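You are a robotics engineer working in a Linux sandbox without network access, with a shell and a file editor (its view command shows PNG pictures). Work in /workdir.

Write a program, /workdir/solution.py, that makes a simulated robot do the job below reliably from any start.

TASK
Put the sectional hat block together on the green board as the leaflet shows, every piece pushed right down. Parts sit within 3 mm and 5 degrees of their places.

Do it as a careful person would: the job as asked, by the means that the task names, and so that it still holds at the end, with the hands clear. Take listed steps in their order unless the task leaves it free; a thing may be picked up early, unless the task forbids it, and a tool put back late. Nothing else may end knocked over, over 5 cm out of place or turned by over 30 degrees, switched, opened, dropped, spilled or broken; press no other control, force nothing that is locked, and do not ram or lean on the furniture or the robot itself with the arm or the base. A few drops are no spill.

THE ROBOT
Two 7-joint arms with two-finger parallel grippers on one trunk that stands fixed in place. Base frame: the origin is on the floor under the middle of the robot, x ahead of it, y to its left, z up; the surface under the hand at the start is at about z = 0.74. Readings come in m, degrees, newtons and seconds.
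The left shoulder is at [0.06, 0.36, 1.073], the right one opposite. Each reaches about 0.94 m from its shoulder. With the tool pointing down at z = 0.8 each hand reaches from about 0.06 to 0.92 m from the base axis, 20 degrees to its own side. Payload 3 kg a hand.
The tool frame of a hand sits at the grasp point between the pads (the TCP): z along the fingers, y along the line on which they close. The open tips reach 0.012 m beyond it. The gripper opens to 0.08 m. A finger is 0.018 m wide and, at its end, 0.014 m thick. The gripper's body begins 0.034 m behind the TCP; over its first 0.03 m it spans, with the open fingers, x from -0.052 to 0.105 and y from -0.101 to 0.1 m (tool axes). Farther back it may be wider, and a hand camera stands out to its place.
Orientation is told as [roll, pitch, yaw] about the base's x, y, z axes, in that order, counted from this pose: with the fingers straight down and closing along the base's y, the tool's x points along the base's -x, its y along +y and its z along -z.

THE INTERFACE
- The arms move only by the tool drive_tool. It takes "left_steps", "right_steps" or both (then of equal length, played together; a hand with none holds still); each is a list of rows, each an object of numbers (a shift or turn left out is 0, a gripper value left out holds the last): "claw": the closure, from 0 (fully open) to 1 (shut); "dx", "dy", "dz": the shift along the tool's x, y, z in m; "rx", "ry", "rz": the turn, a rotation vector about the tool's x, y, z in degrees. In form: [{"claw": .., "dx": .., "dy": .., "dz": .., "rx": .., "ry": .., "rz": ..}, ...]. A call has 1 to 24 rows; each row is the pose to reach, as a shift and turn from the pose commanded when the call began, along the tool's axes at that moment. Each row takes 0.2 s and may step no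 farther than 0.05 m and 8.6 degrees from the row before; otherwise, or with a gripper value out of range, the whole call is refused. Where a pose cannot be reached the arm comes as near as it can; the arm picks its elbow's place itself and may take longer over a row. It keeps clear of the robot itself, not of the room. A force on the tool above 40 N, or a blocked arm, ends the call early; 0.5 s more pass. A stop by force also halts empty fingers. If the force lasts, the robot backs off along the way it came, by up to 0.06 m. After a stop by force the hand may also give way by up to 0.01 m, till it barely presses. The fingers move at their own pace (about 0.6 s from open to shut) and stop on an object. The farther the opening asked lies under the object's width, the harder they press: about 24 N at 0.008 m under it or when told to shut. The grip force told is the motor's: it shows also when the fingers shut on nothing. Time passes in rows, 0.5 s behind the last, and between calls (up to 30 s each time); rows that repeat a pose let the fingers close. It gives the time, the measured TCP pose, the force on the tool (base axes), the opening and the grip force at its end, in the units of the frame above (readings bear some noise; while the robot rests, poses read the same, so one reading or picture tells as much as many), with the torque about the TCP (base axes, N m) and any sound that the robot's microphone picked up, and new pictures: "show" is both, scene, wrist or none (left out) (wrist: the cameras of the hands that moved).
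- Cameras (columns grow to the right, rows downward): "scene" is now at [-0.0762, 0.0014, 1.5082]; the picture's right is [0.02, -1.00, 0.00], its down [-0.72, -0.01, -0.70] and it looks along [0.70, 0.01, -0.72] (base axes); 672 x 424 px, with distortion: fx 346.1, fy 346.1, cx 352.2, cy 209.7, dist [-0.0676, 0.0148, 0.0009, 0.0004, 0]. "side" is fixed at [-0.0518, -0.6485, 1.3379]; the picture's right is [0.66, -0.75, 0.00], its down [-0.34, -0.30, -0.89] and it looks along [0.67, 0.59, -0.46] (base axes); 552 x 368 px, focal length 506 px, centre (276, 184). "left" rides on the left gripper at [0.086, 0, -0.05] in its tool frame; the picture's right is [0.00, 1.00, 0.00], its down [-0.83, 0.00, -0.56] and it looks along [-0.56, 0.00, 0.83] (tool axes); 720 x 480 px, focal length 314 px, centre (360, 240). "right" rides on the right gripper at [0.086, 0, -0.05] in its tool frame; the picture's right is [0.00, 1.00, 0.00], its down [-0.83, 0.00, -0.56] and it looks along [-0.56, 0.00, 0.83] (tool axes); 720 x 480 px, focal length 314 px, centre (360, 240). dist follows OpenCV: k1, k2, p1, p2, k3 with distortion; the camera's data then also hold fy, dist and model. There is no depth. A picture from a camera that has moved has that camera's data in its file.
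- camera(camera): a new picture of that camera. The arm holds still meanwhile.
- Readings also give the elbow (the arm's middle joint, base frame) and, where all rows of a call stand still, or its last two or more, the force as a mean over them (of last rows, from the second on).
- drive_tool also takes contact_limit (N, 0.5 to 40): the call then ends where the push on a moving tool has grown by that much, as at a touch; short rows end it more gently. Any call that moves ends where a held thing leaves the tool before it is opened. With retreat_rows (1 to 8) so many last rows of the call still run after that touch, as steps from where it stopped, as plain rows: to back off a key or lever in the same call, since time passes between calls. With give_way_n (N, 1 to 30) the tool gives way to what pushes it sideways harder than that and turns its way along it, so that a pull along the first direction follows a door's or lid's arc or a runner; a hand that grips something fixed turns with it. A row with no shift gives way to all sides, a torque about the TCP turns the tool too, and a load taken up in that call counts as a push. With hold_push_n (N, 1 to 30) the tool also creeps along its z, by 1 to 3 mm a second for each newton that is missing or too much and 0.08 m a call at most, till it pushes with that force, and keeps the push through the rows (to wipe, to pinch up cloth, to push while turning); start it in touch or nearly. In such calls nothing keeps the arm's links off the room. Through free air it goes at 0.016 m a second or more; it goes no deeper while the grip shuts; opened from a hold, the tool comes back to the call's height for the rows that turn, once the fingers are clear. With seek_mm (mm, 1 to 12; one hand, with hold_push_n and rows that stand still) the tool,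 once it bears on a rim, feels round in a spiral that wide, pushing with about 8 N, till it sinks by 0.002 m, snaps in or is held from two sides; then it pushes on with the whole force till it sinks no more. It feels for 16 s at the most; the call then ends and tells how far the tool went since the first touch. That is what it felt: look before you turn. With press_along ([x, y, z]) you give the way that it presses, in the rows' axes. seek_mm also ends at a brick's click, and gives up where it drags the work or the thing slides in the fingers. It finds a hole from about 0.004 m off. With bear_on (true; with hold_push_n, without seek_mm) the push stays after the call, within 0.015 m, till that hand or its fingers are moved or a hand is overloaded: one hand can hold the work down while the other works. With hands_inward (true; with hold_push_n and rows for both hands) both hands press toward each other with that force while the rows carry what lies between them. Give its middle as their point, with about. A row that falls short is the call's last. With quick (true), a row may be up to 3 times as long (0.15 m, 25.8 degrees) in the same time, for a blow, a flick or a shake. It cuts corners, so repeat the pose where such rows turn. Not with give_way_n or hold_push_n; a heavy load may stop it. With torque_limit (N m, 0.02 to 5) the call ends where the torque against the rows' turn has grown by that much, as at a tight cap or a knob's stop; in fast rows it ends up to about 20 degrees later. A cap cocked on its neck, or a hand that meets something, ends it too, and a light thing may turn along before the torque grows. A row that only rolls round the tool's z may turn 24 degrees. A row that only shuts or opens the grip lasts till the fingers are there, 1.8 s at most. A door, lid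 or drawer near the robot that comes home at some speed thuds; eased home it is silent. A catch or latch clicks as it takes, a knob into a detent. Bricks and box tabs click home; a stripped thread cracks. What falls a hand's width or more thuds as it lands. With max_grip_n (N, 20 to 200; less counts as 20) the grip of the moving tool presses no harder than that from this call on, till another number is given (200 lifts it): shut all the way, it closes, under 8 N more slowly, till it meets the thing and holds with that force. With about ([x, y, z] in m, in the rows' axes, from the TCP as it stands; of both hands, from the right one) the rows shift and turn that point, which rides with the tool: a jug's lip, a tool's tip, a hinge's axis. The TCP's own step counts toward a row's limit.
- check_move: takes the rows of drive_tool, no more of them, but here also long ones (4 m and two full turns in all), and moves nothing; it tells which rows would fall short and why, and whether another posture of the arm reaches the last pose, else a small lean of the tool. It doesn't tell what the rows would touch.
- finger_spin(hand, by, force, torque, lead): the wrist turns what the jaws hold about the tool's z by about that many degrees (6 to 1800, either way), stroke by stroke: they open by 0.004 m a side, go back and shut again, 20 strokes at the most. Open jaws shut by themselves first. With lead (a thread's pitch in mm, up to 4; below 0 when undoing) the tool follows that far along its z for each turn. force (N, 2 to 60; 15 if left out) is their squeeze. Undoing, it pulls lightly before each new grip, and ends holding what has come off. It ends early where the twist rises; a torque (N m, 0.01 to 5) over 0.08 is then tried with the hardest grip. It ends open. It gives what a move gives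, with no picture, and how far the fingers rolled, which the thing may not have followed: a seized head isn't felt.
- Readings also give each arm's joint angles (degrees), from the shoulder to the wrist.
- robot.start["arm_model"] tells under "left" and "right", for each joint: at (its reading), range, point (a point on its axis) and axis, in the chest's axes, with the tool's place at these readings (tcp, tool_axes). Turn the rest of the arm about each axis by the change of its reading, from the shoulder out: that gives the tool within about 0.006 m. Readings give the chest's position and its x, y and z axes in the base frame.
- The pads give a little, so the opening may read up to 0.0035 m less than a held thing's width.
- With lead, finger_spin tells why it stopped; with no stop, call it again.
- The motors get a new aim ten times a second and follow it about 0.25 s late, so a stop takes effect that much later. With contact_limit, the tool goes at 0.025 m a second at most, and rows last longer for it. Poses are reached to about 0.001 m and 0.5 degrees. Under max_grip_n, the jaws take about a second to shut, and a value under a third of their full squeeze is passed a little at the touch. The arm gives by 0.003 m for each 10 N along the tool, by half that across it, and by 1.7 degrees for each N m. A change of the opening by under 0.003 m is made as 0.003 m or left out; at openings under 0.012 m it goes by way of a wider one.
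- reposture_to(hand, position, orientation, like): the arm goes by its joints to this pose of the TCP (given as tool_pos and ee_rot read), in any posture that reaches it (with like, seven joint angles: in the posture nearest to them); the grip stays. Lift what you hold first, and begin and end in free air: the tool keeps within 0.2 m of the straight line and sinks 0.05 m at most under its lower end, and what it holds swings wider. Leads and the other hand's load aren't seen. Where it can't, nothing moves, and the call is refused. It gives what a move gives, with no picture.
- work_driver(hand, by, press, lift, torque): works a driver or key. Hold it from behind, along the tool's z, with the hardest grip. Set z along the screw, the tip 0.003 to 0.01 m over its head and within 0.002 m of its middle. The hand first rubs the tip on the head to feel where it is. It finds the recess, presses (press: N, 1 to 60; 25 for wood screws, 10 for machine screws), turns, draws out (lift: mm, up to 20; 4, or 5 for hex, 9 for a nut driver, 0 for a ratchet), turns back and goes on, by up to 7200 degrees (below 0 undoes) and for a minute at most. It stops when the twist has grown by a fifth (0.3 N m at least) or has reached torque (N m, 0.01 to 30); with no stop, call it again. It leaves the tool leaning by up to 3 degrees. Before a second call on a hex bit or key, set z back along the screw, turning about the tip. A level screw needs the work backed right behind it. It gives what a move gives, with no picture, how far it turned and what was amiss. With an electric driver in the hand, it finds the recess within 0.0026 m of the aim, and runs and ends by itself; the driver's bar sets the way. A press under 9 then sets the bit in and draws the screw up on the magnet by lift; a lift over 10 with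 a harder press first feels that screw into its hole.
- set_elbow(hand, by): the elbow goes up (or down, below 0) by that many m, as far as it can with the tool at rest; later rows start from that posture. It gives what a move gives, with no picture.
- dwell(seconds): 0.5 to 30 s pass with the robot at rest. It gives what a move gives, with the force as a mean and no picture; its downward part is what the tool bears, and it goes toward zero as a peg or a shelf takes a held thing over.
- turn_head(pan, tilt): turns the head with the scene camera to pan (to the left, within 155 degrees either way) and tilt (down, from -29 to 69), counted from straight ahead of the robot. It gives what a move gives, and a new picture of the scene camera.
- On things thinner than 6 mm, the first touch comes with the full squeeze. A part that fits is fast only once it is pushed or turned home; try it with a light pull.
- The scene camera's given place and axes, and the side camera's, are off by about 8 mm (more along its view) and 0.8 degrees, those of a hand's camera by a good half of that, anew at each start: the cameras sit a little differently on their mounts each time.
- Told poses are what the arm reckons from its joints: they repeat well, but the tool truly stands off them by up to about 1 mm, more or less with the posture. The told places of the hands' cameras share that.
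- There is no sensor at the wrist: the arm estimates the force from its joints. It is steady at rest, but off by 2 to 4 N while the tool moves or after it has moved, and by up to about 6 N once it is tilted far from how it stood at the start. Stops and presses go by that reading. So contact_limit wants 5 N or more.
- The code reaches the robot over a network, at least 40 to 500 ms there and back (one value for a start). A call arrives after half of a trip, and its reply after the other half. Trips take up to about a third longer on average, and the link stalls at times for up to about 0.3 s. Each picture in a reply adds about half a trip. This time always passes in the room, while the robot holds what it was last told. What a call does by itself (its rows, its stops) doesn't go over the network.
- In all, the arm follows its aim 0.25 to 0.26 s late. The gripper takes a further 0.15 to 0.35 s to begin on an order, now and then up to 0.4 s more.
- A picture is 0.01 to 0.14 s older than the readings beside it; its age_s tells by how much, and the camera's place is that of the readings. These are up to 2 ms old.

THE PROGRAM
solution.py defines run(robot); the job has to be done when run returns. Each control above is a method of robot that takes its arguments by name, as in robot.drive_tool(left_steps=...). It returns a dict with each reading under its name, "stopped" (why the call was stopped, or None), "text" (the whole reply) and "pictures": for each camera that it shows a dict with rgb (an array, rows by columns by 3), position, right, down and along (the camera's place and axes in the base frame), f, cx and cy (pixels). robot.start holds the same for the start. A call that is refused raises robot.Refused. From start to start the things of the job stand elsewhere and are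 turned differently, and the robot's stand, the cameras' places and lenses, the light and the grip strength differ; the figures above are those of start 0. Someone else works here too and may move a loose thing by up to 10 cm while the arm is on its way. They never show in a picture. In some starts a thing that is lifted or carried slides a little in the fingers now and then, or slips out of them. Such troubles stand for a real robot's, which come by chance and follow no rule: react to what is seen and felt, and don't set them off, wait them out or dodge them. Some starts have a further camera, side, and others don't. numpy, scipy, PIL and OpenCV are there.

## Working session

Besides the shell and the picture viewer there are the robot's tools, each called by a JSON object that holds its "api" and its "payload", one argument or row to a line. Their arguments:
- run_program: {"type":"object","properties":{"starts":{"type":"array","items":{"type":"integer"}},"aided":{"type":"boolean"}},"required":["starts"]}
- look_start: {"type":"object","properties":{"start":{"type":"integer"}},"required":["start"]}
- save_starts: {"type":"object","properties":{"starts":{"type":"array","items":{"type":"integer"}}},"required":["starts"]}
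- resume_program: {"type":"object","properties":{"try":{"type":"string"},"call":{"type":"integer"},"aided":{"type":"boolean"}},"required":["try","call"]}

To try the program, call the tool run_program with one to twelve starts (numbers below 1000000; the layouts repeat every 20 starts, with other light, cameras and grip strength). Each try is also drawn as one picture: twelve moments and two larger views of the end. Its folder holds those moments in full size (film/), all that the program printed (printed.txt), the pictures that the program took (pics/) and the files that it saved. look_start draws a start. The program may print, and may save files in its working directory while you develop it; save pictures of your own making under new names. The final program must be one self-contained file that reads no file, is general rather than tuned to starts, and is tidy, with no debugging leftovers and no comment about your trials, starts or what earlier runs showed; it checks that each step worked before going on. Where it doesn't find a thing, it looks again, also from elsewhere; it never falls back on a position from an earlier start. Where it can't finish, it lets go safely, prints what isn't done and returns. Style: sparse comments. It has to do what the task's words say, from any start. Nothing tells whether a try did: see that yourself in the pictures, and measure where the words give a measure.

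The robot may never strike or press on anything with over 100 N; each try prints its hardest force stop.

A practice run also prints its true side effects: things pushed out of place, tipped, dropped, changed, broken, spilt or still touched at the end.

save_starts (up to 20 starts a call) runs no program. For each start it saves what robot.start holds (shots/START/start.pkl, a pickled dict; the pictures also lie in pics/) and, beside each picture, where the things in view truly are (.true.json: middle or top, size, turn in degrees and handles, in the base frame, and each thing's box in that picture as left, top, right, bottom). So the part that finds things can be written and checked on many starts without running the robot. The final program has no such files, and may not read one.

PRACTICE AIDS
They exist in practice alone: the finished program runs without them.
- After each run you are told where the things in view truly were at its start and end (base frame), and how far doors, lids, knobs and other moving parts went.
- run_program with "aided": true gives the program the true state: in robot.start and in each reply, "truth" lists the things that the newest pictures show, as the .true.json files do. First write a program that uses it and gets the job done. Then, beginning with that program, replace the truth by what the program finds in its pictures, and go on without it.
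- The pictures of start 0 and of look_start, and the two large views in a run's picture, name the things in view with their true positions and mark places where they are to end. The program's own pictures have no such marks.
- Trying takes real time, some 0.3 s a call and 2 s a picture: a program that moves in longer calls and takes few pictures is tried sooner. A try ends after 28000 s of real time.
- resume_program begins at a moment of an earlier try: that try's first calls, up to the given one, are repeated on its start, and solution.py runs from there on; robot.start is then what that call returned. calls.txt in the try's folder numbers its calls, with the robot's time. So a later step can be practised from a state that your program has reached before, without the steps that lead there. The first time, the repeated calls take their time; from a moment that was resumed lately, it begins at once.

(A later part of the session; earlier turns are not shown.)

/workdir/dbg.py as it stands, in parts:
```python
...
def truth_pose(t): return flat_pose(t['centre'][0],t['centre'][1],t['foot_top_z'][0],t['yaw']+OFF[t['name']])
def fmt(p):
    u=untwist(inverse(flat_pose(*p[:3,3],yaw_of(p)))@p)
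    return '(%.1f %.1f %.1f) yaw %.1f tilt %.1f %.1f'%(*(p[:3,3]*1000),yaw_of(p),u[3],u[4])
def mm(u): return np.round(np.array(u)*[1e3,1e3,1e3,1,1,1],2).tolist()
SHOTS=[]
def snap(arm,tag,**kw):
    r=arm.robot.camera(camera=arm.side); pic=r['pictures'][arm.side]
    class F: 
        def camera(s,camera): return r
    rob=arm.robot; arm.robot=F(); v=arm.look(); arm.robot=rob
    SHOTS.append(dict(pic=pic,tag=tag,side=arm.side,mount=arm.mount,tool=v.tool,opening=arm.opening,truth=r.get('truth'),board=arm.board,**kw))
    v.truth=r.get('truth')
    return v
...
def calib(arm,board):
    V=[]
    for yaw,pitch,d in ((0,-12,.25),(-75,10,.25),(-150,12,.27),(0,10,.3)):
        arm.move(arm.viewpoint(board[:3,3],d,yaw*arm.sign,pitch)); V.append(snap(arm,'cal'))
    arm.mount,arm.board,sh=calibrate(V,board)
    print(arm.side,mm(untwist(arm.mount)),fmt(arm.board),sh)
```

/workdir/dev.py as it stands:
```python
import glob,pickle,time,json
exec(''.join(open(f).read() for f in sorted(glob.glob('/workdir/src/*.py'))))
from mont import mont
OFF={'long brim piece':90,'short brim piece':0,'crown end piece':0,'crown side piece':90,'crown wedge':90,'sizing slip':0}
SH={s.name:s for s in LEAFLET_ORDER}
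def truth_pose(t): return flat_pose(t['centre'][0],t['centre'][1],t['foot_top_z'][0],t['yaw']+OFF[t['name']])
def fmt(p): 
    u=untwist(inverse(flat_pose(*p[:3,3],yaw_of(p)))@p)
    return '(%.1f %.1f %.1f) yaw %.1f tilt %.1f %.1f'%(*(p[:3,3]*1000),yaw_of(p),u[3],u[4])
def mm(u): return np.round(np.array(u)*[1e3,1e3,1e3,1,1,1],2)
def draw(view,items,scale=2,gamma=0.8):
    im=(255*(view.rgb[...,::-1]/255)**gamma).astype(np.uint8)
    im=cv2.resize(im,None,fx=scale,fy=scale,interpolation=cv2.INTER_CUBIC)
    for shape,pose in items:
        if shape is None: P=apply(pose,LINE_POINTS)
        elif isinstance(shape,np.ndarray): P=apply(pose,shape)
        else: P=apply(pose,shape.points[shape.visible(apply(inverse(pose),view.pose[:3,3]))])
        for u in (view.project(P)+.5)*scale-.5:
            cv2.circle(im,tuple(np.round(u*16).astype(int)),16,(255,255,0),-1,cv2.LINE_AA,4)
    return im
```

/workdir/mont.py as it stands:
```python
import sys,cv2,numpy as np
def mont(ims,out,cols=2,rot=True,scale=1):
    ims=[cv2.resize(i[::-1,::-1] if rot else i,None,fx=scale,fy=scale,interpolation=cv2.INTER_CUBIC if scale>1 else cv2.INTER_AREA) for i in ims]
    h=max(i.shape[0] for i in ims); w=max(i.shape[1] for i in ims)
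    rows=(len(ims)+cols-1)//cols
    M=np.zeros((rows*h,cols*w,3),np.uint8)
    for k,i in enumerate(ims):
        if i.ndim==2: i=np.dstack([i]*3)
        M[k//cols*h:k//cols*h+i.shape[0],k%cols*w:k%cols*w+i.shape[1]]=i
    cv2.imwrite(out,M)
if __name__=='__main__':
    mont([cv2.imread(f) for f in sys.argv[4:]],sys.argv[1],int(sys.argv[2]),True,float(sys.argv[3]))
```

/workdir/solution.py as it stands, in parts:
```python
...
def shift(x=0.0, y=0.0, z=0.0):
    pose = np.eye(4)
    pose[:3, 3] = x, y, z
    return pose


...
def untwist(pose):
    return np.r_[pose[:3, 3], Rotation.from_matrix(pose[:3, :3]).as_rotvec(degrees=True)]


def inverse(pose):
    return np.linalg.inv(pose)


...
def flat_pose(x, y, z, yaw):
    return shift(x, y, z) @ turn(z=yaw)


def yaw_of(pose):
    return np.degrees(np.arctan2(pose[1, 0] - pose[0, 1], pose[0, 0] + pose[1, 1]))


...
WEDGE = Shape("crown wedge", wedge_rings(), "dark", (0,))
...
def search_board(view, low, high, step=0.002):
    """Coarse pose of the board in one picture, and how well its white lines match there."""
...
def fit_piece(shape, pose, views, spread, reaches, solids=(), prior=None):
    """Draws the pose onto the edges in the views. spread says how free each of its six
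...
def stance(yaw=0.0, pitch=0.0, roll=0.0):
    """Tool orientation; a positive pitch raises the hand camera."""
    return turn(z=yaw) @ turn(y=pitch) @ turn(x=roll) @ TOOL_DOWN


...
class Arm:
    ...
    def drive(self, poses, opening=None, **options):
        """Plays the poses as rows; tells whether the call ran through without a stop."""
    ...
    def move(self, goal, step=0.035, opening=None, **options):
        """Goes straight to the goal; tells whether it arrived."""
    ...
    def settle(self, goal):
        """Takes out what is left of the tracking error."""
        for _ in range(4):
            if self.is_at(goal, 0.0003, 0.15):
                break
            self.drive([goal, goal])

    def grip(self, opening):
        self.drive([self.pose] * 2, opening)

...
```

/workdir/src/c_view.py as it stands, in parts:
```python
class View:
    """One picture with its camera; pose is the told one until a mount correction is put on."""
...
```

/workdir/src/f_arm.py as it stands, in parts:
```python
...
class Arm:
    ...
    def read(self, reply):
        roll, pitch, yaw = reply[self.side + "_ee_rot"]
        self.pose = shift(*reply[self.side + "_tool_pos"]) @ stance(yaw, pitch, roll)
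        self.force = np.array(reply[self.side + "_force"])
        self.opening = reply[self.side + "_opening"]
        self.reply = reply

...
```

{"api": "run_program", "payload": {
  "starts": [1],
  "aided": true
}}

```text
start 1: the program ran to its end; ended at 805 s after 534 calls; force stops 1, the hardest at 47 N; side effects: none; picture: runs/004_start1/film.png
truly, at the start (base frame, m): long brim piece middle [0.59, 0.17, 0.752], turned 0.0 degrees; short brim piece middle [0.59, 0.25, 0.752], turned 90.0 degrees; crown end piece middle [0.543, -0.234, 0.777], turned -88.0 degrees; crown side piece middle [0.66, -0.253, 0.777], turned 83.0 degrees; sizing slip middle [0.521, -0.413, 0.782], turned -87.0 degrees; long brim piece middle [0.574, 0.333, 0.752], turned 1.0 degrees; short brim piece middle [0.621, 0.436, 0.752], turned 86.0 degrees; crown end piece middle [0.52, -0.329, 0.777], turned -104.0 degrees; crown side piece middle [0.62, -0.514, 0.777], turned 73.0 degrees; sizing slip middle [0.522, -0.449, 0.782], turned -87.0 degrees; crown wedge middle [0.655, -0.348, 0.777], turned -108.0 degrees; slip holder middle [0.522, -0.43, 0.751], turned -87.0 degrees; leaflet middle [0.832, 0.18, 0.873], turned -89.0 degrees
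truly, at the end (base frame, m): long brim piece middle [0.507, -0.03, 0.77], turned 90.0 degrees; short brim piece middle [0.592, -0.127, 0.77], turned -90.0 degrees; crown end piece middle [0.592, 0.029, 0.795], turned 90.0 degrees; crown side piece middle [0.64, -0.03, 0.795], turned -93.0 degrees; sizing slip middle [0.595, -0.045, 0.836], turned -91.0 degrees; long brim piece middle [0.677, -0.03, 0.77], turned -90.0 degrees; short brim piece middle [0.592, 0.067, 0.77], turned 90.0 degrees; crown end piece middle [0.592, -0.089, 0.795], turned -90.0 degrees; crown side piece middle [0.545, -0.03, 0.795], turned 90.0 degrees; sizing slip middle [0.592, -0.055, 0.876], turned -90.0 degrees; crown wedge middle [0.593, -0.026, 0.795], turned -93.0 degrees; slip holder middle [0.522, -0.431, 0.751], turned -88.0 degrees; yellow felt flower middle [0.505, 0.53, 0.746], turned -67.0 degrees; blue felt flower middle [0.59, 0.53, 0.746], turned -21.0 degrees; red felt flower middle [0.505, 0.615, 0.746], turned -90.0 degrees; pink felt flower middle [0.59, 0.615, 0.746], turned -44.0 degrees
, 1.3, 23.5] T [0.11, -0.04, 0.01] open 5.6 t 726.1 ['stops so far: 1, the hardest at 47 N']
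truth [([0.594, -0.046, 0.836], -90.0, 90, [0.833, 0.839]), ([0.522, -0.449, 0.782], -88.0, 0, [0.745, 0.82])]
touch 6.6 p [593.4, -3.1, 851.3] F [0.8, -0.2, 0.7] T [0.18, -0.01, -0.06] open 0.0 t 736.8 ['stops so far: 1, the hardest at 47 N', "stopped in row 10 (right hand): the force on the tool changed by as much as was asked; the commanded pose now lies on the row's line, as far along as the tool got"]
push 6.1 p [593.6, -1.6, 850.8] F [-4.7, -1.8, 24.6] T [-0.26, 0.11, -0.17] open 0.0 t 740.0 ['stops so far: 1, the hardest at 47 N']
truth [([0.594, -0.046, 0.836], -95.0, 90, [0.833, 0.839]), ([0.522, -0.449, 0.782], -88.0, 0, [0.745, 0.82])]
== sizing slip seat -90 rel 90 75 (522.0 -449.0 745.0) yaw -87.0 tilt 0.0 0.0
fit (523.0 -448.8 744.9) yaw -87.9 tilt -0.0 0.0 0.9493630989172844
down p [523.2, -449.0, 808.0] F [-0.2, 0.5, -0.1] T [-0.07, -0.07, 0.17] open 17.8 t 761.5 ['stops so far: 1, the hardest at 47 N']
shut p [523.0, -448.9, 808.0] F [0.6, 0.4, 0.8] T [0.08, 0.09, 0.08] open 5.6 t 767.6 ['stops so far: 1, the hardest at 47 N']
shut fit [-0.1, -0.04, -0.01, 0.0, -0.0, -0.31] 0.927736055567296
  free [0.07, 0.05, -0.47, 0.05, -0.05, -0.02] 0.9272072266625209
up p [522.6, -448.7, 975.4] F [0.8, 0.1, -0.5] T [0.05, 0.15, -0.08] open 5.6 t 770.1 ['stops so far: 1, the hardest at 47 N']
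hover free [0.24, -0.13, -1.23, -0.85, -0.2, -0.11] 0.9131005469820972
  z 80 piece (592.9 -55.8 838.7) yaw -90.5 tilt -0.2 0.3 p [593.0, -56.3, 902.1] F [0.5, 0.4, 1.6] T [0.09, -0.11, -0.1] open 5.6 t 781.4 ['stops so far: 1, the hardest at 47 N']
  z 68 piece (594.4 -55.7 827.4) yaw -90.1 tilt 0.4 0.2 p [593.8, -56.1, 890.8] F [0.2, 0.7, 23.1] T [0.13, -0.06, 0.12] open 5.9 t 785.1 ['stops so far: 1, the hardest at 47 N']
truth [([0.594, -0.046, 0.836], -90.0, 90, [0.833, 0.839]), ([0.593, -0.056, 0.876], -90.0, 0, [0.839, 0.914])]
touch 34.7 p [594.0, -55.1, 879.4] F [0.9, -2.1, 3.7] T [0.33, -0.03, -0.16] open 5.6 t 795.6 ['stops so far: 1, the hardest at 47 N', "stopped in row 4 (right hand): the force on the tool changed by as much as was asked; the commanded pose now lies on the row's line, as far along as the tool got"]
push 34.6 p [595.5, -54.3, 879.3] F [-2.2, -3.6, 25.6] T [0.27, 0.22, -0.16] open 5.6 t 798.7 ['stops so far: 1, the hardest at 47 N']
truth [([0.595, -0.045, 0.836], -91.0, 90, [0.833, 0.839]), ([0.592, -0.055, 0.876], -90.0, 0, [0.839, 0.914])]
```

```bash
cd /workdir; sed -e "s/'stops so far[^']*',* *//; s/; the commanded pose now.*//; s/ T \[[^]]*\]//; s/stopped in row/STOP/; s/: the force on the tool changed by as much as was asked//; s/ piece (.*tilt [^ ]* [^ ]*//" runs/004_start1/printed.txt | cut -c1-200 | grep -v "^down\|^up \|^fit" | awk '/^==/{n++} n==0||n==1||n==3||n==5||n==7||n==8||n==9||n==10'
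```

```text
left [-2.91, -1.32, -5.86, 0.29, -0.13, 0.1] (591.4 -29.5 757.9) yaw 0.1 tilt 0.0 0.0 0.984375
right [-0.12, 2.91, -3.05, -0.2, -0.19, -0.03] (592.5 -30.0 757.7) yaw -0.4 tilt 0.0 0.0 0.9578804347826086
== long brim piece seat 180 rel 90 116 (590.0 170.0 740.0) yaw 90.0 tilt 0.0 0.0
shut p [590.5, 180.0, 756.4] F [-0.6, 0.3, 0.1] open 41.1 t 69.2 
shut fit [-1.02, -0.07, -0.09, 0.02, 0.02, 0.3] 0.45189042459936996
  free [0.19, 0.12, -0.97, 0.8, -0.1, -0.56] 0.6504190049066326
hover free [0.21, 0.03, -1.31, 0.09, -0.26, -0.46] 0.5916844513233063
  z 26 p [494.8, -29.4, 800.2] F [-1.0, 0.2, -1.7] open 41.1 t 83.6 
  z 22 p [494.9, -29.1, 796.7] F [-0.2, 0.1, -0.9] open 41.1 t 84.6 
  z 18 p [495.5, -29.1, 793.2] F [2.2, 0.1, -0.2] open 41.1 t 85.7 
  z 14 p [495.6, -28.8, 789.1] F [4.2, 0.8, 0.0] open 41.1 t 86.8 
  z 10 p [495.8, -28.9, 784.9] F [5.3, 2.0, 0.9] open 41.1 t 88.0 
  z 6 p [495.7, -29.2, 781.5] F [7.2, 2.0, 1.9] open 41.1 t 89.1 
  z 2 p [495.8, -29.1, 777.4] F [8.9, 1.4, 1.8] open 41.1 t 90.3 
  z -2 p [495.7, -29.1, 774.5] F [9.4, 5.0, 5.7] open 41.1 t 91.4 
truth [([0.507, -0.03, 0.77], 90.0, 0, [0.758, 0.782]), ([0.574, 0.333, 0.752], 1.0, 0, [0.74, 0.764])]
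touch 0.6 p [495.4, -29.7, 794.5] F [-0.8, 1.6, 4.1] open 0.0 t 102.4 
push 0.6 p [495.5, -29.7, 794.5] F [-7.7, 8.3, 24.9] open 0.0 t 105.5 
truth [([0.507, -0.03, 0.77], 90.0, 0, [0.758, 0.782]), ([0.574, 0.333, 0.752], 1.0, 0, [0.74, 0.764])]
== short brim piece seat -90 rel -90 92 (590.0 250.0 740.0) yaw 90.0 tilt 0.0 0.0
shut p [588.4, 262.9, 756.8] F [-0.4, 1.0, -0.6] open 41.4 t 191.0 
shut fit [1.11, 0.07, -0.16, -0.02, 0.01, -0.07] 0.7059271137228292
  free [0.03, -0.13, -0.32, -0.13, 0.16, 0.18] 0.7860958588588692
hover free [-0.02, 0.03, -0.2, 0.07, -0.02, -0.05] 0.7579632217845272
  z 26 p [592.3, -138.8, 800.7] F [0.4, 0.3, -2.6] open 41.4 t 208.7 
  z 22 p [591.8, -139.2, 797.3] F [0.7, 0.1, -1.5] open 41.4 t 209.6 
  z 18 p [592.2, -139.0, 792.4] F [-0.3, 0.3, -1.4] open 41.4 t 210.8 
  z 14 p [591.9, -138.8, 788.6] F [3.8, -0.4, -0.5] open 41.4 t 211.7 
  z 10 p [592.3, -138.9, 785.1] F [3.2, 0.6, 0.4] open 41.4 t 212.7 
  z 6 p [592.4, -139.0, 781.1] F [2.8, 3.0, -0.4] open 41.4 t 213.8 
  z 2 p [592.3, -139.1, 780.7] F [1.6, 5.5, 5.4] open 41.4 t 214.9 
  z -2 p [592.4, -139.1, 778.7] F [-2.6, 3.5, 1.1] open 41.4 t 218.3 ['STOP 2 (left hand): the force on the tool passed its limit at 47 N (the readings are from after the stop); the commanded pose is 
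truth [([0.592, -0.127, 0.77], -90.0, 0, [0.758, 0.782]), ([0.621, 0.436, 0.752], 86.0, 0, [0.74, 0.764])]
touch 0.6 p [591.8, -140.5, 794.5] F [-1.3, 1.3, 3.4] open 0.0 t 228.3 []
push 0.6 p [592.2, -140.9, 794.5] F [-8.3, 9.7, 25.7] open 0.0 t 231.4 []
truth [([0.592, -0.127, 0.77], -90.0, 0, [0.758, 0.782]), ([0.621, 0.436, 0.752], 86.0, 0, [0.74, 0.764])]
== crown end piece seat 90 rel 90 99 (543.0 -234.0 740.0) yaw -88.0 tilt 0.0 0.0
shut p [544.6, -233.7, 792.1] F [1.9, 0.0, -0.4] open 58.1 t 320.8 []
shut fit [-0.11, 0.01, -0.19, 0.02, 0.01, 0.1] 0.8509536838359762
  free [0.03, -0.01, -0.36, -0.02, -0.04, -0.31] 0.9473834020456064
hover free [0.04, -0.04, -0.42, -0.06, -0.08, -0.4] 0.9320130419120588
  z 26 p [592.0, 29.2, 836.5] F [-0.1, 0.6, -1.2] open 58.1 t 353.9 []
  z 22 p [591.9, 28.9, 831.3] F [-0.2, 0.1, -1.9] open 58.1 t 355.0 []
  z 18 p [592.0, 28.9, 828.4] F [0.0, 0.1, -2.1] open 58.1 t 356.0 []
  z 14 p [592.0, 28.9, 823.3] F [0.3, 0.6, -2.2] open 58.1 t 357.1 []
  z 10 p [592.4, 28.8, 820.3] F [-0.1, -0.3, -3.1] open 58.1 t 358.1 []
  z 6 p [591.1, 28.8, 815.8] F [0.5, -0.3, -2.6] open 58.1 t 359.2 []
  z 2 p [592.4, 28.8, 812.3] F [-0.5, -0.6, -1.3] open 58.1 t 360.1 []
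  z -2 p [591.7, 28.7, 810.1] F [-2.1, -1.9, 3.3] open 58.1 t 361.3 []
truth [([0.593, 0.029, 0.795], 90.0, 0, [0.758, 0.833]), ([0.52, -0.329, 0.777], -104.0, 0, [0.74, 0.815])]
touch 0.6 p [593.2, 29.2, 845.3] F [-3.0, -1.1, 6.5] open 0.0 t 370.8 []
push 0.5 p [593.2, 29.2, 845.2] F [-10.4, -7.1, 26.7] open 0.0 t 374.0 []
truth [([0.593, 0.029, 0.795], 90.0, 0, [0.758, 0.833]), ([0.52, -0.329, 0.777], -104.0, 0, [0.74, 0.815])]
== crown side piece seat 0 rel 90 152 (660.0 -253.0 740.0) yaw 173.0 tilt 0.0 0.0
shut p [659.5, -253.0, 792.0] F [-0.2, -0.7, 0.0] open 51.8 t 460.0 []
shut fit [-0.64, -0.52, -0.23, 0.03, 0.01, 0.36] 0.8248368493625008
  free [-0.03, 0.21, -0.37, -0.03, 0.13, -0.35] 0.9491450393236118
hover free [-0.09, 0.26, -0.46, -0.0, 0.07, -0.03] 0.9299212914808147
  z 80 p [641.2, -31.1, 889.6] F [-0.6, 1.0, -1.4] open 51.8 t 493.3 []
  z 68 p [640.5, -31.2, 878.8] F [-0.2, 1.0, -1.6] open 51.4 t 495.1 []
  z 56 p [640.4, -31.2, 866.1] F [0.1, 0.6, -0.4] open 51.4 t 497.0 []
  z 44 p [640.3, -30.7, 854.0] F [-0.6, 0.7, -1.7] open 51.4 t 498.7 []
  z 32 p [640.8, -30.4, 842.0] F [-0.4, -0.3, -1.7] open 51.4 t 500.5 []
  z 26 p [640.4, -30.7, 836.2] F [1.0, -0.5, -2.2] open 51.4 t 501.6 []
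  z 22 p [640.8, -31.2, 832.5] F [0.4, -0.4, -2.1] open 51.4 t 502.6 []
  z 18 p [640.4, -31.3, 827.4] F [0.3, -1.4, -0.4] open 51.4 t 503.7 []
  z 14 p [640.1, -30.8, 825.0] F [0.1, -0.7, -0.3] open 51.4 t 504.6 []
  z 10 p [640.4, -30.4, 820.3] F [0.3, 0.1, -0.6] open 51.4 t 505.8 []
  z 6 p [640.5, -31.6, 816.1] F [0.0, 1.5, -0.1] open 51.4 t 506.9 []
  z 2 p [640.4, -30.4, 811.3] F [-1.5, 0.3, -1.1] open 51.4 t 507.9 []
  z -2 p [640.4, -30.4, 810.2] F [-1.6, -0.1, 1.7] open 51.4 t 508.8 []
truth [([0.639, -0.03, 0.795], -90.0, 0, [0.758, 0.833]), ([0.62, -0.514, 0.777], 73.0, 0, [0.74, 0.815])]
touch 0.7 p [640.2, -30.3, 845.4] F [-0.7, -0.9, 3.1] open 0.0 t 518.0 []
push 0.7 p [640.5, -30.0, 845.4] F [-9.9, -6.1, 24.4] open 0.0 t 521.1 []
truth [([0.639, -0.03, 0.795], -90.0, 0, [0.758, 0.833]), ([0.62, -0.514, 0.777], 73.0, 0, [0.74, 0.815])]
== crown side piece seat 180 rel -90 43 (620.0 -514.0 740.0) yaw 163.0 tilt 0.0 0.0
shut p [619.6, -513.4, 791.9] F [0.3, -0.2, -0.4] open 51.8 t 546.1 []
shut fit [-1.12, 0.11, -0.21, -0.03, 0.0, -0.12] 0.7862620033716144
  free [0.03, -0.28, -0.3, -0.23, 0.01, 0.18] 0.9372746062929965
hover free [-0.14, -0.0, -0.39, 0.28, 0.08, -0.05] 0.9365418420837797
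  z 80 p [544.2, -30.6, 889.9] F [-0.2, -0.8, -0.7] open 51.8 t 560.4 []
  z 68 p [544.1, -29.5, 878.8] F [0.4, -0.2, 0.3] open 51.8 t 562.2 []
  z 56 p [544.6, -29.5, 866.8] F [-0.2, 0.6, 0.0] open 51.4 t 564.1 []
  z 44 p [544.5, -29.7, 853.8] F [0.4, -0.3, -0.8] open 51.4 t 566.0 []
  z 32 p [544.8, -29.9, 843.0] F [0.6, -1.1, -1.4] open 51.4 t 567.8 []
  z 26 p [544.8, -29.8, 836.2] F [0.2, 0.2, -1.0] open 51.4 t 568.9 []
  z 22 p [543.7, -29.8, 832.8] F [0.9, -0.3, -1.0] open 51.4 t 569.9 []
  z 18 p [545.0, -29.7, 828.8] F [0.3, 0.2, -1.4] open 51.4 t 571.0 []
  z 14 p [544.9, -30.0, 823.9] F [0.0, -0.2, -0.8] open 51.4 t 572.2 []
  z 10 p [544.0, -29.7, 820.6] F [0.2, -0.4, -0.9] open 51.4 t 573.1 []
  z 6 p [544.6, -29.8, 817.0] F [-1.1, 0.2, 0.0] open 51.4 t 574.2 []
  z 2 p [544.5, -29.3, 811.9] F [0.0, 0.7, 0.2] open 51.4 t 575.4 []
  z -2 p [544.6, -29.4, 810.1] F [0.5, 1.2, 3.2] open 51.8 t 576.3 []
truth [([0.639, -0.03, 0.795], -90.0, 0, [0.758, 0.833]), ([0.546, -0.03, 0.795], 90.0, 0, [0.758, 0.833])]
touch 0.7 p [544.3, -29.7, 845.4] F [-1.7, -3.5, 5.4] open 0.0 t 585.3 []
push 0.6 p [544.3, -29.8, 845.3] F [-8.7, -8.5, 24.7] open 0.0 t 588.5 []
truth [([0.639, -0.03, 0.795], -90.0, 0, [0.758, 0.833]), ([0.546, -0.03, 0.795], 90.0, 0, [0.758, 0.833])]
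== crown wedge seat 0 rel 0 77 (655.0 -348.0 740.0) yaw -18.0 tilt 0.0 0.0
shut p [655.1, -348.2, 807.9] F [-0.6, -0.9, 0.1] open 45.5 t 613.7 []
shut fit [0.51, 0.74, -0.12, -0.0, 0.01, -0.25] 0.8731986002991056
  free [0.03, -0.04, -0.28, -0.07, 0.19, 0.09] 0.9376979392492566
hover free [-0.08, -0.17, -0.26, -0.18, 0.26, -0.08] 0.9001867946398664
  z 80 p [591.3, -29.6, 906.7] F [-0.4, 0.5, -1.2] open 45.5 t 642.8 []
  z 68 p [591.9, -30.6, 894.6] F [-0.8, -1.3, -1.1] open 45.5 t 644.7 []
  z 56 p [591.6, -29.8, 882.4] F [0.1, 0.0, -1.7] open 45.5 t 646.6 []
  z 44 p [591.2, -29.8, 870.9] F [-0.3, 0.0, 0.5] open 45.5 t 648.4 []
  z 32 p [591.3, -30.0, 858.8] F [-0.9, 0.3, -1.5] open 45.5 t 650.3 []
  z 26 p [591.6, -30.1, 852.2] F [-0.2, 0.8, -1.4] open 45.5 t 651.5 []
  z 22 p [591.4, -30.2, 848.3] F [0.1, 1.5, -1.6] open 45.5 t 652.4 []
truth [([0.593, -0.026, 0.795], -93.0, 0, [0.758, 0.833])]
touch 0.4 p [592.6, -30.2, 845.1] F [-1.9, -1.8, 5.8] open 0.0 t 661.8 []
push 0.3 p [592.7, -30.0, 845.0] F [-8.0, -6.4, 25.4] open 0.0 t 664.9 []
truth [([0.593, -0.026, 0.795], -93.0, 0, [0.758, 0.833])]
== sizing slip seat 90 rel 90 101 (521.0 -413.0 745.0) yaw -87.0 tilt 0.0 0.0
shut p [521.4, -413.1, 807.7] F [0.3, 0.2, 0.1] open 5.6 t 689.0 []
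shut fit [0.67, 0.04, -0.02, 0.0, 0.02, -0.57] 0.9213329557707671
  free [-0.15, 0.13, -0.5, 0.24, 0.1, 0.04] 0.9339147579695826
hover free [-0.19, 0.27, -0.86, -0.04, 0.2, -0.07] 0.9524773587136021
  z 80 p [592.6, -3.6, 901.2] F [0.5, 0.1, -0.1] open 5.6 t 721.9 []
  z 68 p [593.4, -3.3, 890.5] F [1.0, 1.3, 23.5] open 5.6 t 726.1 []
truth [([0.594, -0.046, 0.836], -90.0, 90, [0.833, 0.839]), ([0.522, -0.449, 0.782], -88.0, 0, [0.745, 0.82])]
touch 6.6 p [593.4, -3.1, 851.3] F [0.8, -0.2, 0.7] open 0.0 t 736.8 ["STOP 10 (right hand)
push 6.1 p [593.6, -1.6, 850.8] F [-4.7, -1.8, 24.6] open 0.0 t 740.0 []
truth [([0.594, -0.046, 0.836], -95.0, 90, [0.833, 0.839]), ([0.522, -0.449, 0.782], -88.0, 0, [0.745, 0.82])]
```

```bash
cd /workdir; cat > t3.py <<'EOF'
exec(open('dev.py').read())
S=pickle.load(open('runs/004_start1/shots.pkl','rb'))
g=(255*(np.arange(256)/255)**0.7).astype(np.uint8)
U=[g[s['pic']['rgb'][160:480,180:540,::-1]] for s in S if s['tag']=='under']
mont(U,'tmp/a.png',4,True,1.3)
def V(s):
    v=View(s['pic'],s['mount']);return v
sel=[s for s in S if s.get('shape') in('crown wedge',) ]+[s for s in S if s.get('shape')=='long brim piece'][:2]
mont([draw(V(s),[(SH[s['shape']],s['pose'])],1) for s in sel],'tmp/b.png',2)
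EOF
python3 t3.py
```

```text
(no output)
```

View /workdir/tmp/a.png

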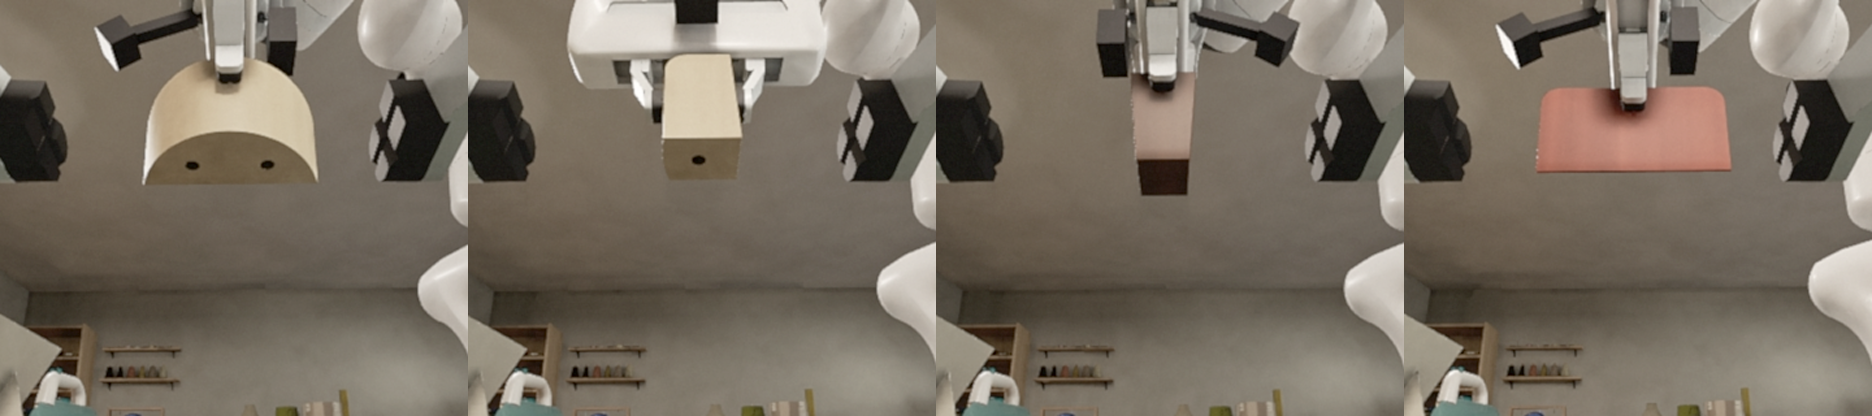

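View /workdir/tmp/b.png

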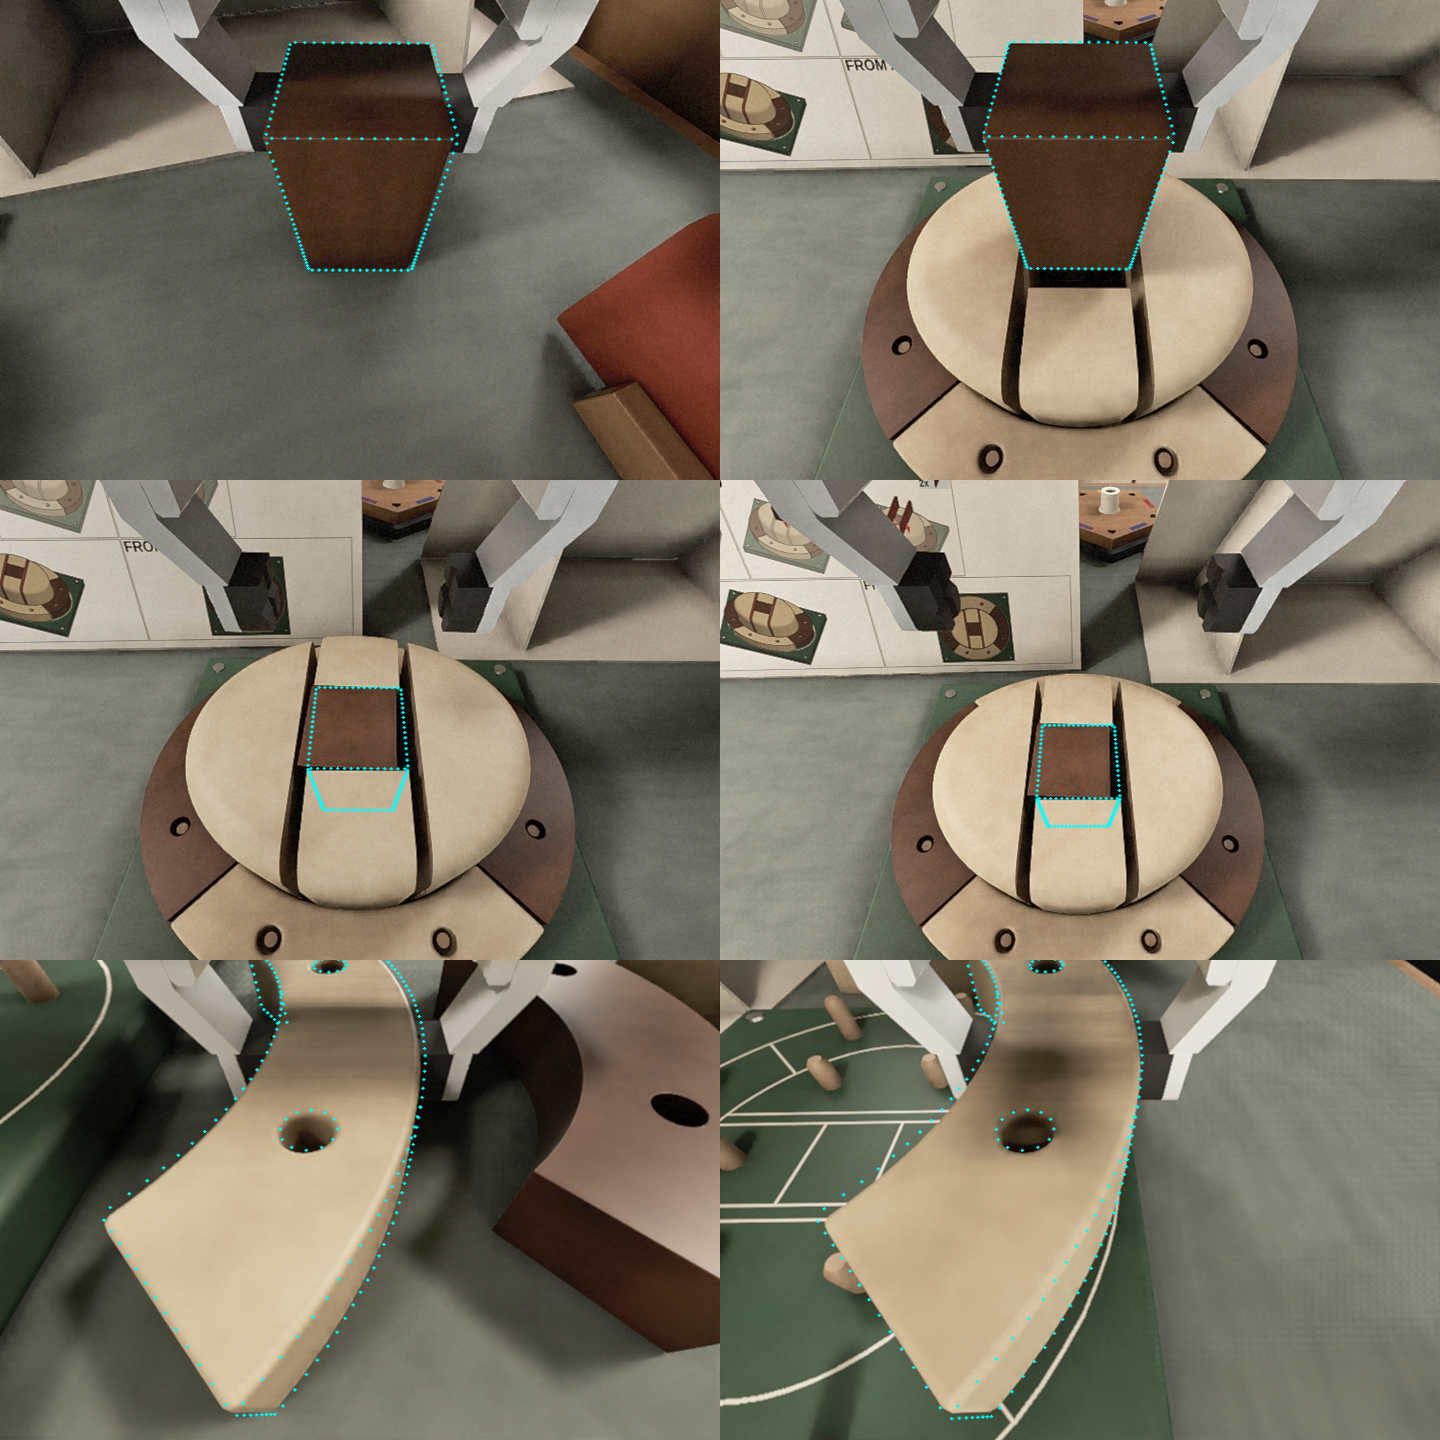

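```bash
cd /workdir
cat > exp2.py <<'EOF'
def run(robot):
    try: run2(robot)
    finally: pickle.dump(SHOTS,open('shots.pkl','wb'))
def run2(robot):
    L,R=Arm(robot,'left'),Arm(robot,'right')
    T=[(SH[t['name']],truth_pose(t)) for t in robot.start['truth'] if t['name'] in SH]
    _,board=search_board(View(robot.start['pictures']['scene']),(.35,-.4),(.9,.4))
    park=lambda a:a.move(shift(.4,.4*a.sign,1.0)@stance())
    park(L);calib(R,board)
    arm=R;shape=WEDGE;pose=[p for s,p in T if s is WEDGE][0]
    up=lambda p,z:shift(z=z-p[2,3])@p
    arm.move(up(arm.pose,.95))
    first=True
    for rel,depth,extra in [(0,.019,.007),(0,.019,.007),(0,.019,.003),(0,.019,.003),(0,.019,.001),(0,.019,.001),(0,.019,.001),(0,.019,.03),(0,.010,.007),(0,.010,.001),(0,.010,.001),(0,.006,.001),(0,.006,.007),(90,.019,.007),(90,.019,.001),(90,.01,.001)]:
        G=shift(0,0,.075+.012-depth)@stance(rel)
        if first: arm.move(up(pose@G,.95))
        arm.move(shift(z=.05)@pose@G,opening=.065);v=snap(arm,'pre')
        pose,su=fit_piece(shape,pose,[v],[.01,.01,.0003,.1,.1,5],(.005,.003,.0015,.001))
        arm.move(pose@G,step=.012);arm.grip(0);w=arm.opening
        if first: arm.move(up(arm.pose,.95));arm.move(shift(.42,-.15,.95)@stance(rel));first=False
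        else: arm.move(shift(z=.03)@arm.pose)
        g=shift(.42,-.15,G[2,3]+.74+depth+.002)@stance(rel)
        arm.move(g);arm.settle(g);v=snap(arm,'held')
        p0=v.tool@inverse(G);p0,su=fit_piece(shape,p0,[v],[.003,.003,.003,3,3,3],(.004,.002,.001,.001))
        arm.grip(w+extra);o=arm.opening;arm.drive([arm.pose]*2);v=snap(arm,'rel')
        p1=flat_pose(p0[0,3],p0[1,3],.74,yaw_of(p0))
        p1,su=fit_piece(shape,p1,[v],[.005,.005,.0005,.3,.3,5],(.006,.004,.002,.001,.001))
        print(rel,depth,extra,'w',w,'->',o,arm.reply['right_gripper_force'],'held',fmt(p0),'moved',mm(untwist(inverse(p0)@p1)),round(su,2),[t['foot_top_z'] for t in v.truth if t['name']==shape.name])
        pose=p1;arm.grip(.065)
EOF
cat src/*.py dbg.py exp2.py > solution.py; python3 -c "import solution"
```

```text
(no output)
```

{"api": "run_program", "payload": {
  "starts": [1],
  "aided": true
}}

```text
start 1: the program ran to its end; ended at 313 s after 253 calls; force stops 1, the hardest at 45 N; side effects: none; picture: runs/005_start1/film.png
truly, at the start (base frame, m): long brim piece middle [0.59, 0.17, 0.752], turned 0.0 degrees; short brim piece middle [0.59, 0.25, 0.752], turned 90.0 degrees; crown end piece middle [0.543, -0.234, 0.777], turned -88.0 degrees; crown side piece middle [0.66, -0.253, 0.777], turned 83.0 degrees; sizing slip middle [0.521, -0.413, 0.782], turned -87.0 degrees; long brim piece middle [0.574, 0.333, 0.752], turned 1.0 degrees; short brim piece middle [0.621, 0.436, 0.752], turned 86.0 degrees; crown end piece middle [0.52, -0.329, 0.777], turned -104.0 degrees; crown side piece middle [0.62, -0.514, 0.777], turned 73.0 degrees; sizing slip middle [0.522, -0.449, 0.782], turned -87.0 degrees; crown wedge middle [0.655, -0.348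, 0.777], turned -108.0 degrees; slip holder middle [0.522, -0.43, 0.751], turned -87.0 degrees; leaflet middle [0.832, 0.18, 0.873], turned -89.0 degrees
truly, at the end (base frame, m): long brim piece middle [0.59, 0.17, 0.752], turned 0.0 degrees; short brim piece middle [0.59, 0.25, 0.752], turned 90.0 degrees; crown end piece middle [0.543, -0.234, 0.777], turned -88.0 degrees; crown side piece middle [0.66, -0.253, 0.777], turned 83.0 degrees; sizing slip middle [0.521, -0.413, 0.782], turned -87.0 degrees; long brim piece middle [0.574, 0.333, 0.752], turned 1.0 degrees; short brim piece middle [0.621, 0.436, 0.752], turned 86.0 degrees; crown end piece middle [0.52, -0.329, 0.777], turned -104.0 degrees; crown side piece middle [0.62, -0.514, 0.777], turned 73.0 degrees; sizing slip middle [0.522, -0.449, 0.782], turned -87.0 degrees; crown wedge middle [0.435, -0.138, 0.777], turned -96.0 degrees; yellow felt flower middle [0.505, 0.53, 0.746], turned -67.0 degrees; slip holder middle [0.522, -0.43, 0.751], turned -87.0 degrees; blue felt flower middle [0.59, 0.53, 0.746], turned -21.0 degrees; red felt flower middle [0.505, 0.615, 0.746], turned -90.0 degrees; pink felt flower middle [0.59, 0.615, 0.746], turned -44.0 degrees
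.0 757.9) yaw -0.3 tilt 0.0 0.0 0.9592391304347826
0 0.019 0.007 w 0.0455 -> 0.0525 0.1 held (420.4 -150.2 760.8) yaw -0.3 tilt -0.0 0.2 moved [1.27, 0.6, -21.78, 0.07, -0.4, 5.35] 0.9 [[0.74, 0.815]]
0 0.019 0.007 w 0.0455 -> 0.0525 0.0 held (419.7 -149.6 761.5) yaw -0.2 tilt 0.3 0.4 moved [-3.15, 2.38, -21.92, -0.28, -0.48, -2.34] 0.37 [[0.74, 0.815]]
0 0.019 0.003 w 0.0455 -> 0.0485 0.0 held (420.5 -149.4 760.2) yaw 0.2 tilt -0.0 0.1 moved [0.13, 0.07, -21.21, 0.07, -0.22, 0.21] 0.88 [[0.74, 0.815]]
0 0.019 0.003 w 0.0455 -> 0.0485 0.1 held (419.6 -149.8 761.3) yaw -0.3 tilt 0.1 0.7 moved [-0.6, -1.23, -22.14, -0.02, -0.64, 0.22] 0.9 [[0.74, 0.815]]
0 0.019 0.001 w 0.0455 -> 0.0466 0.0 held (420.4 -149.9 760.4) yaw -0.2 tilt 0.1 0.1 moved [4.12, -0.29, -21.23, -0.06, -0.35, -9.57] 0.88 [[0.74, 0.815]]
0 0.019 0.001 w 0.0455 -> 0.0462 0.1 held (418.9 -150.5 761.1) yaw -0.3 tilt -0.2 0.4 moved [0.02, 0.12, -22.0, 0.31, -0.31, -0.18] 0.92 [[0.74, 0.815]]
0 0.019 0.001 w 0.0455 -> 0.0462 0.0 held (420.2 -150.2 760.7) yaw -0.4 tilt 0.3 0.1 moved [-0.14, 0.01, -21.69, -0.28, -0.15, 0.69] 0.86 [[0.74, 0.815]]
0 0.019 0.03 w 0.0455 -> 0.0755 0.0 held (420.7 -150.3 760.2) yaw -0.2 tilt -0.5 -0.4 moved [2.87, -6.19, -21.19, 0.53, 0.1, -8.34] 0.92 [[0.74, 0.815]]
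0 0.01 0.007 w 0.0451 -> 0.0522 0.0 held (418.8 -149.9 752.4) yaw -0.0 tilt 0.0 0.3 moved [0.24, -0.08, -13.39, 0.07, -0.52, 0.22] 0.87 [[0.74, 0.815]]
0 0.01 0.001 w 0.0451 -> 0.0462 0.0 held (418.7 -149.8 752.6) yaw -0.1 tilt -0.0 0.6 moved [0.25, 0.18, -13.24, 0.05, -0.69, 0.67] 0.86 [[0.74, 0.815]]
0 0.01 0.001 w 0.0451 -> 0.0462 0.0 held (420.8 -150.0 752.4) yaw 0.2 tilt -0.0 0.1 moved [-0.02, 0.05, -13.38, 0.1, -0.15, 0.43] 0.88 [[0.74, 0.815]]
0 0.006 0.001 w 0.0451 -> 0.0462 0.0 held (419.8 -149.3 747.7) yaw 0.0 tilt 0.4 0.3 moved [1.74, -1.34, -8.65, -0.31, -0.23, 0.15] 0.87 [[0.74, 0.815]]
0 0.006 0.007 w 0.0451 -> 0.0522 0.1 held (420.2 -150.0 748.9) yaw -0.5 tilt 0.1 0.2 moved [-0.04, -0.01, -9.83, 0.01, -0.33, -0.11] 0.88 [[0.74, 0.815]]
90 0.019 0.007 w 0.0474 -> 0.054 0.0 held (420.3 -150.3 761.6) yaw -0.3 tilt -0.4 0.3 moved [0.19, 0.12, -22.57, 0.15, -0.28, -0.08] 0.79 [[0.74, 0.815]]
90 0.019 0.001 w 0.0474 -> 0.0485 0.1 held (420.3 -150.1 760.2) yaw -0.5 tilt 0.1 -0.1 moved [0.11, 0.08, -19.66, 0.07, 0.17, -2.14] 0.26 [[0.739, 0.829]]
90 0.01 0.001 w 0.0022 -> 0.0041 0.1 held (421.7 -149.9 754.5) yaw -1.7 tilt 0.8 -0.9 moved [3.67, -2.69, -14.46, -0.83, 0.87, 0.96] 0.25 [[0.74, 0.815]]
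```

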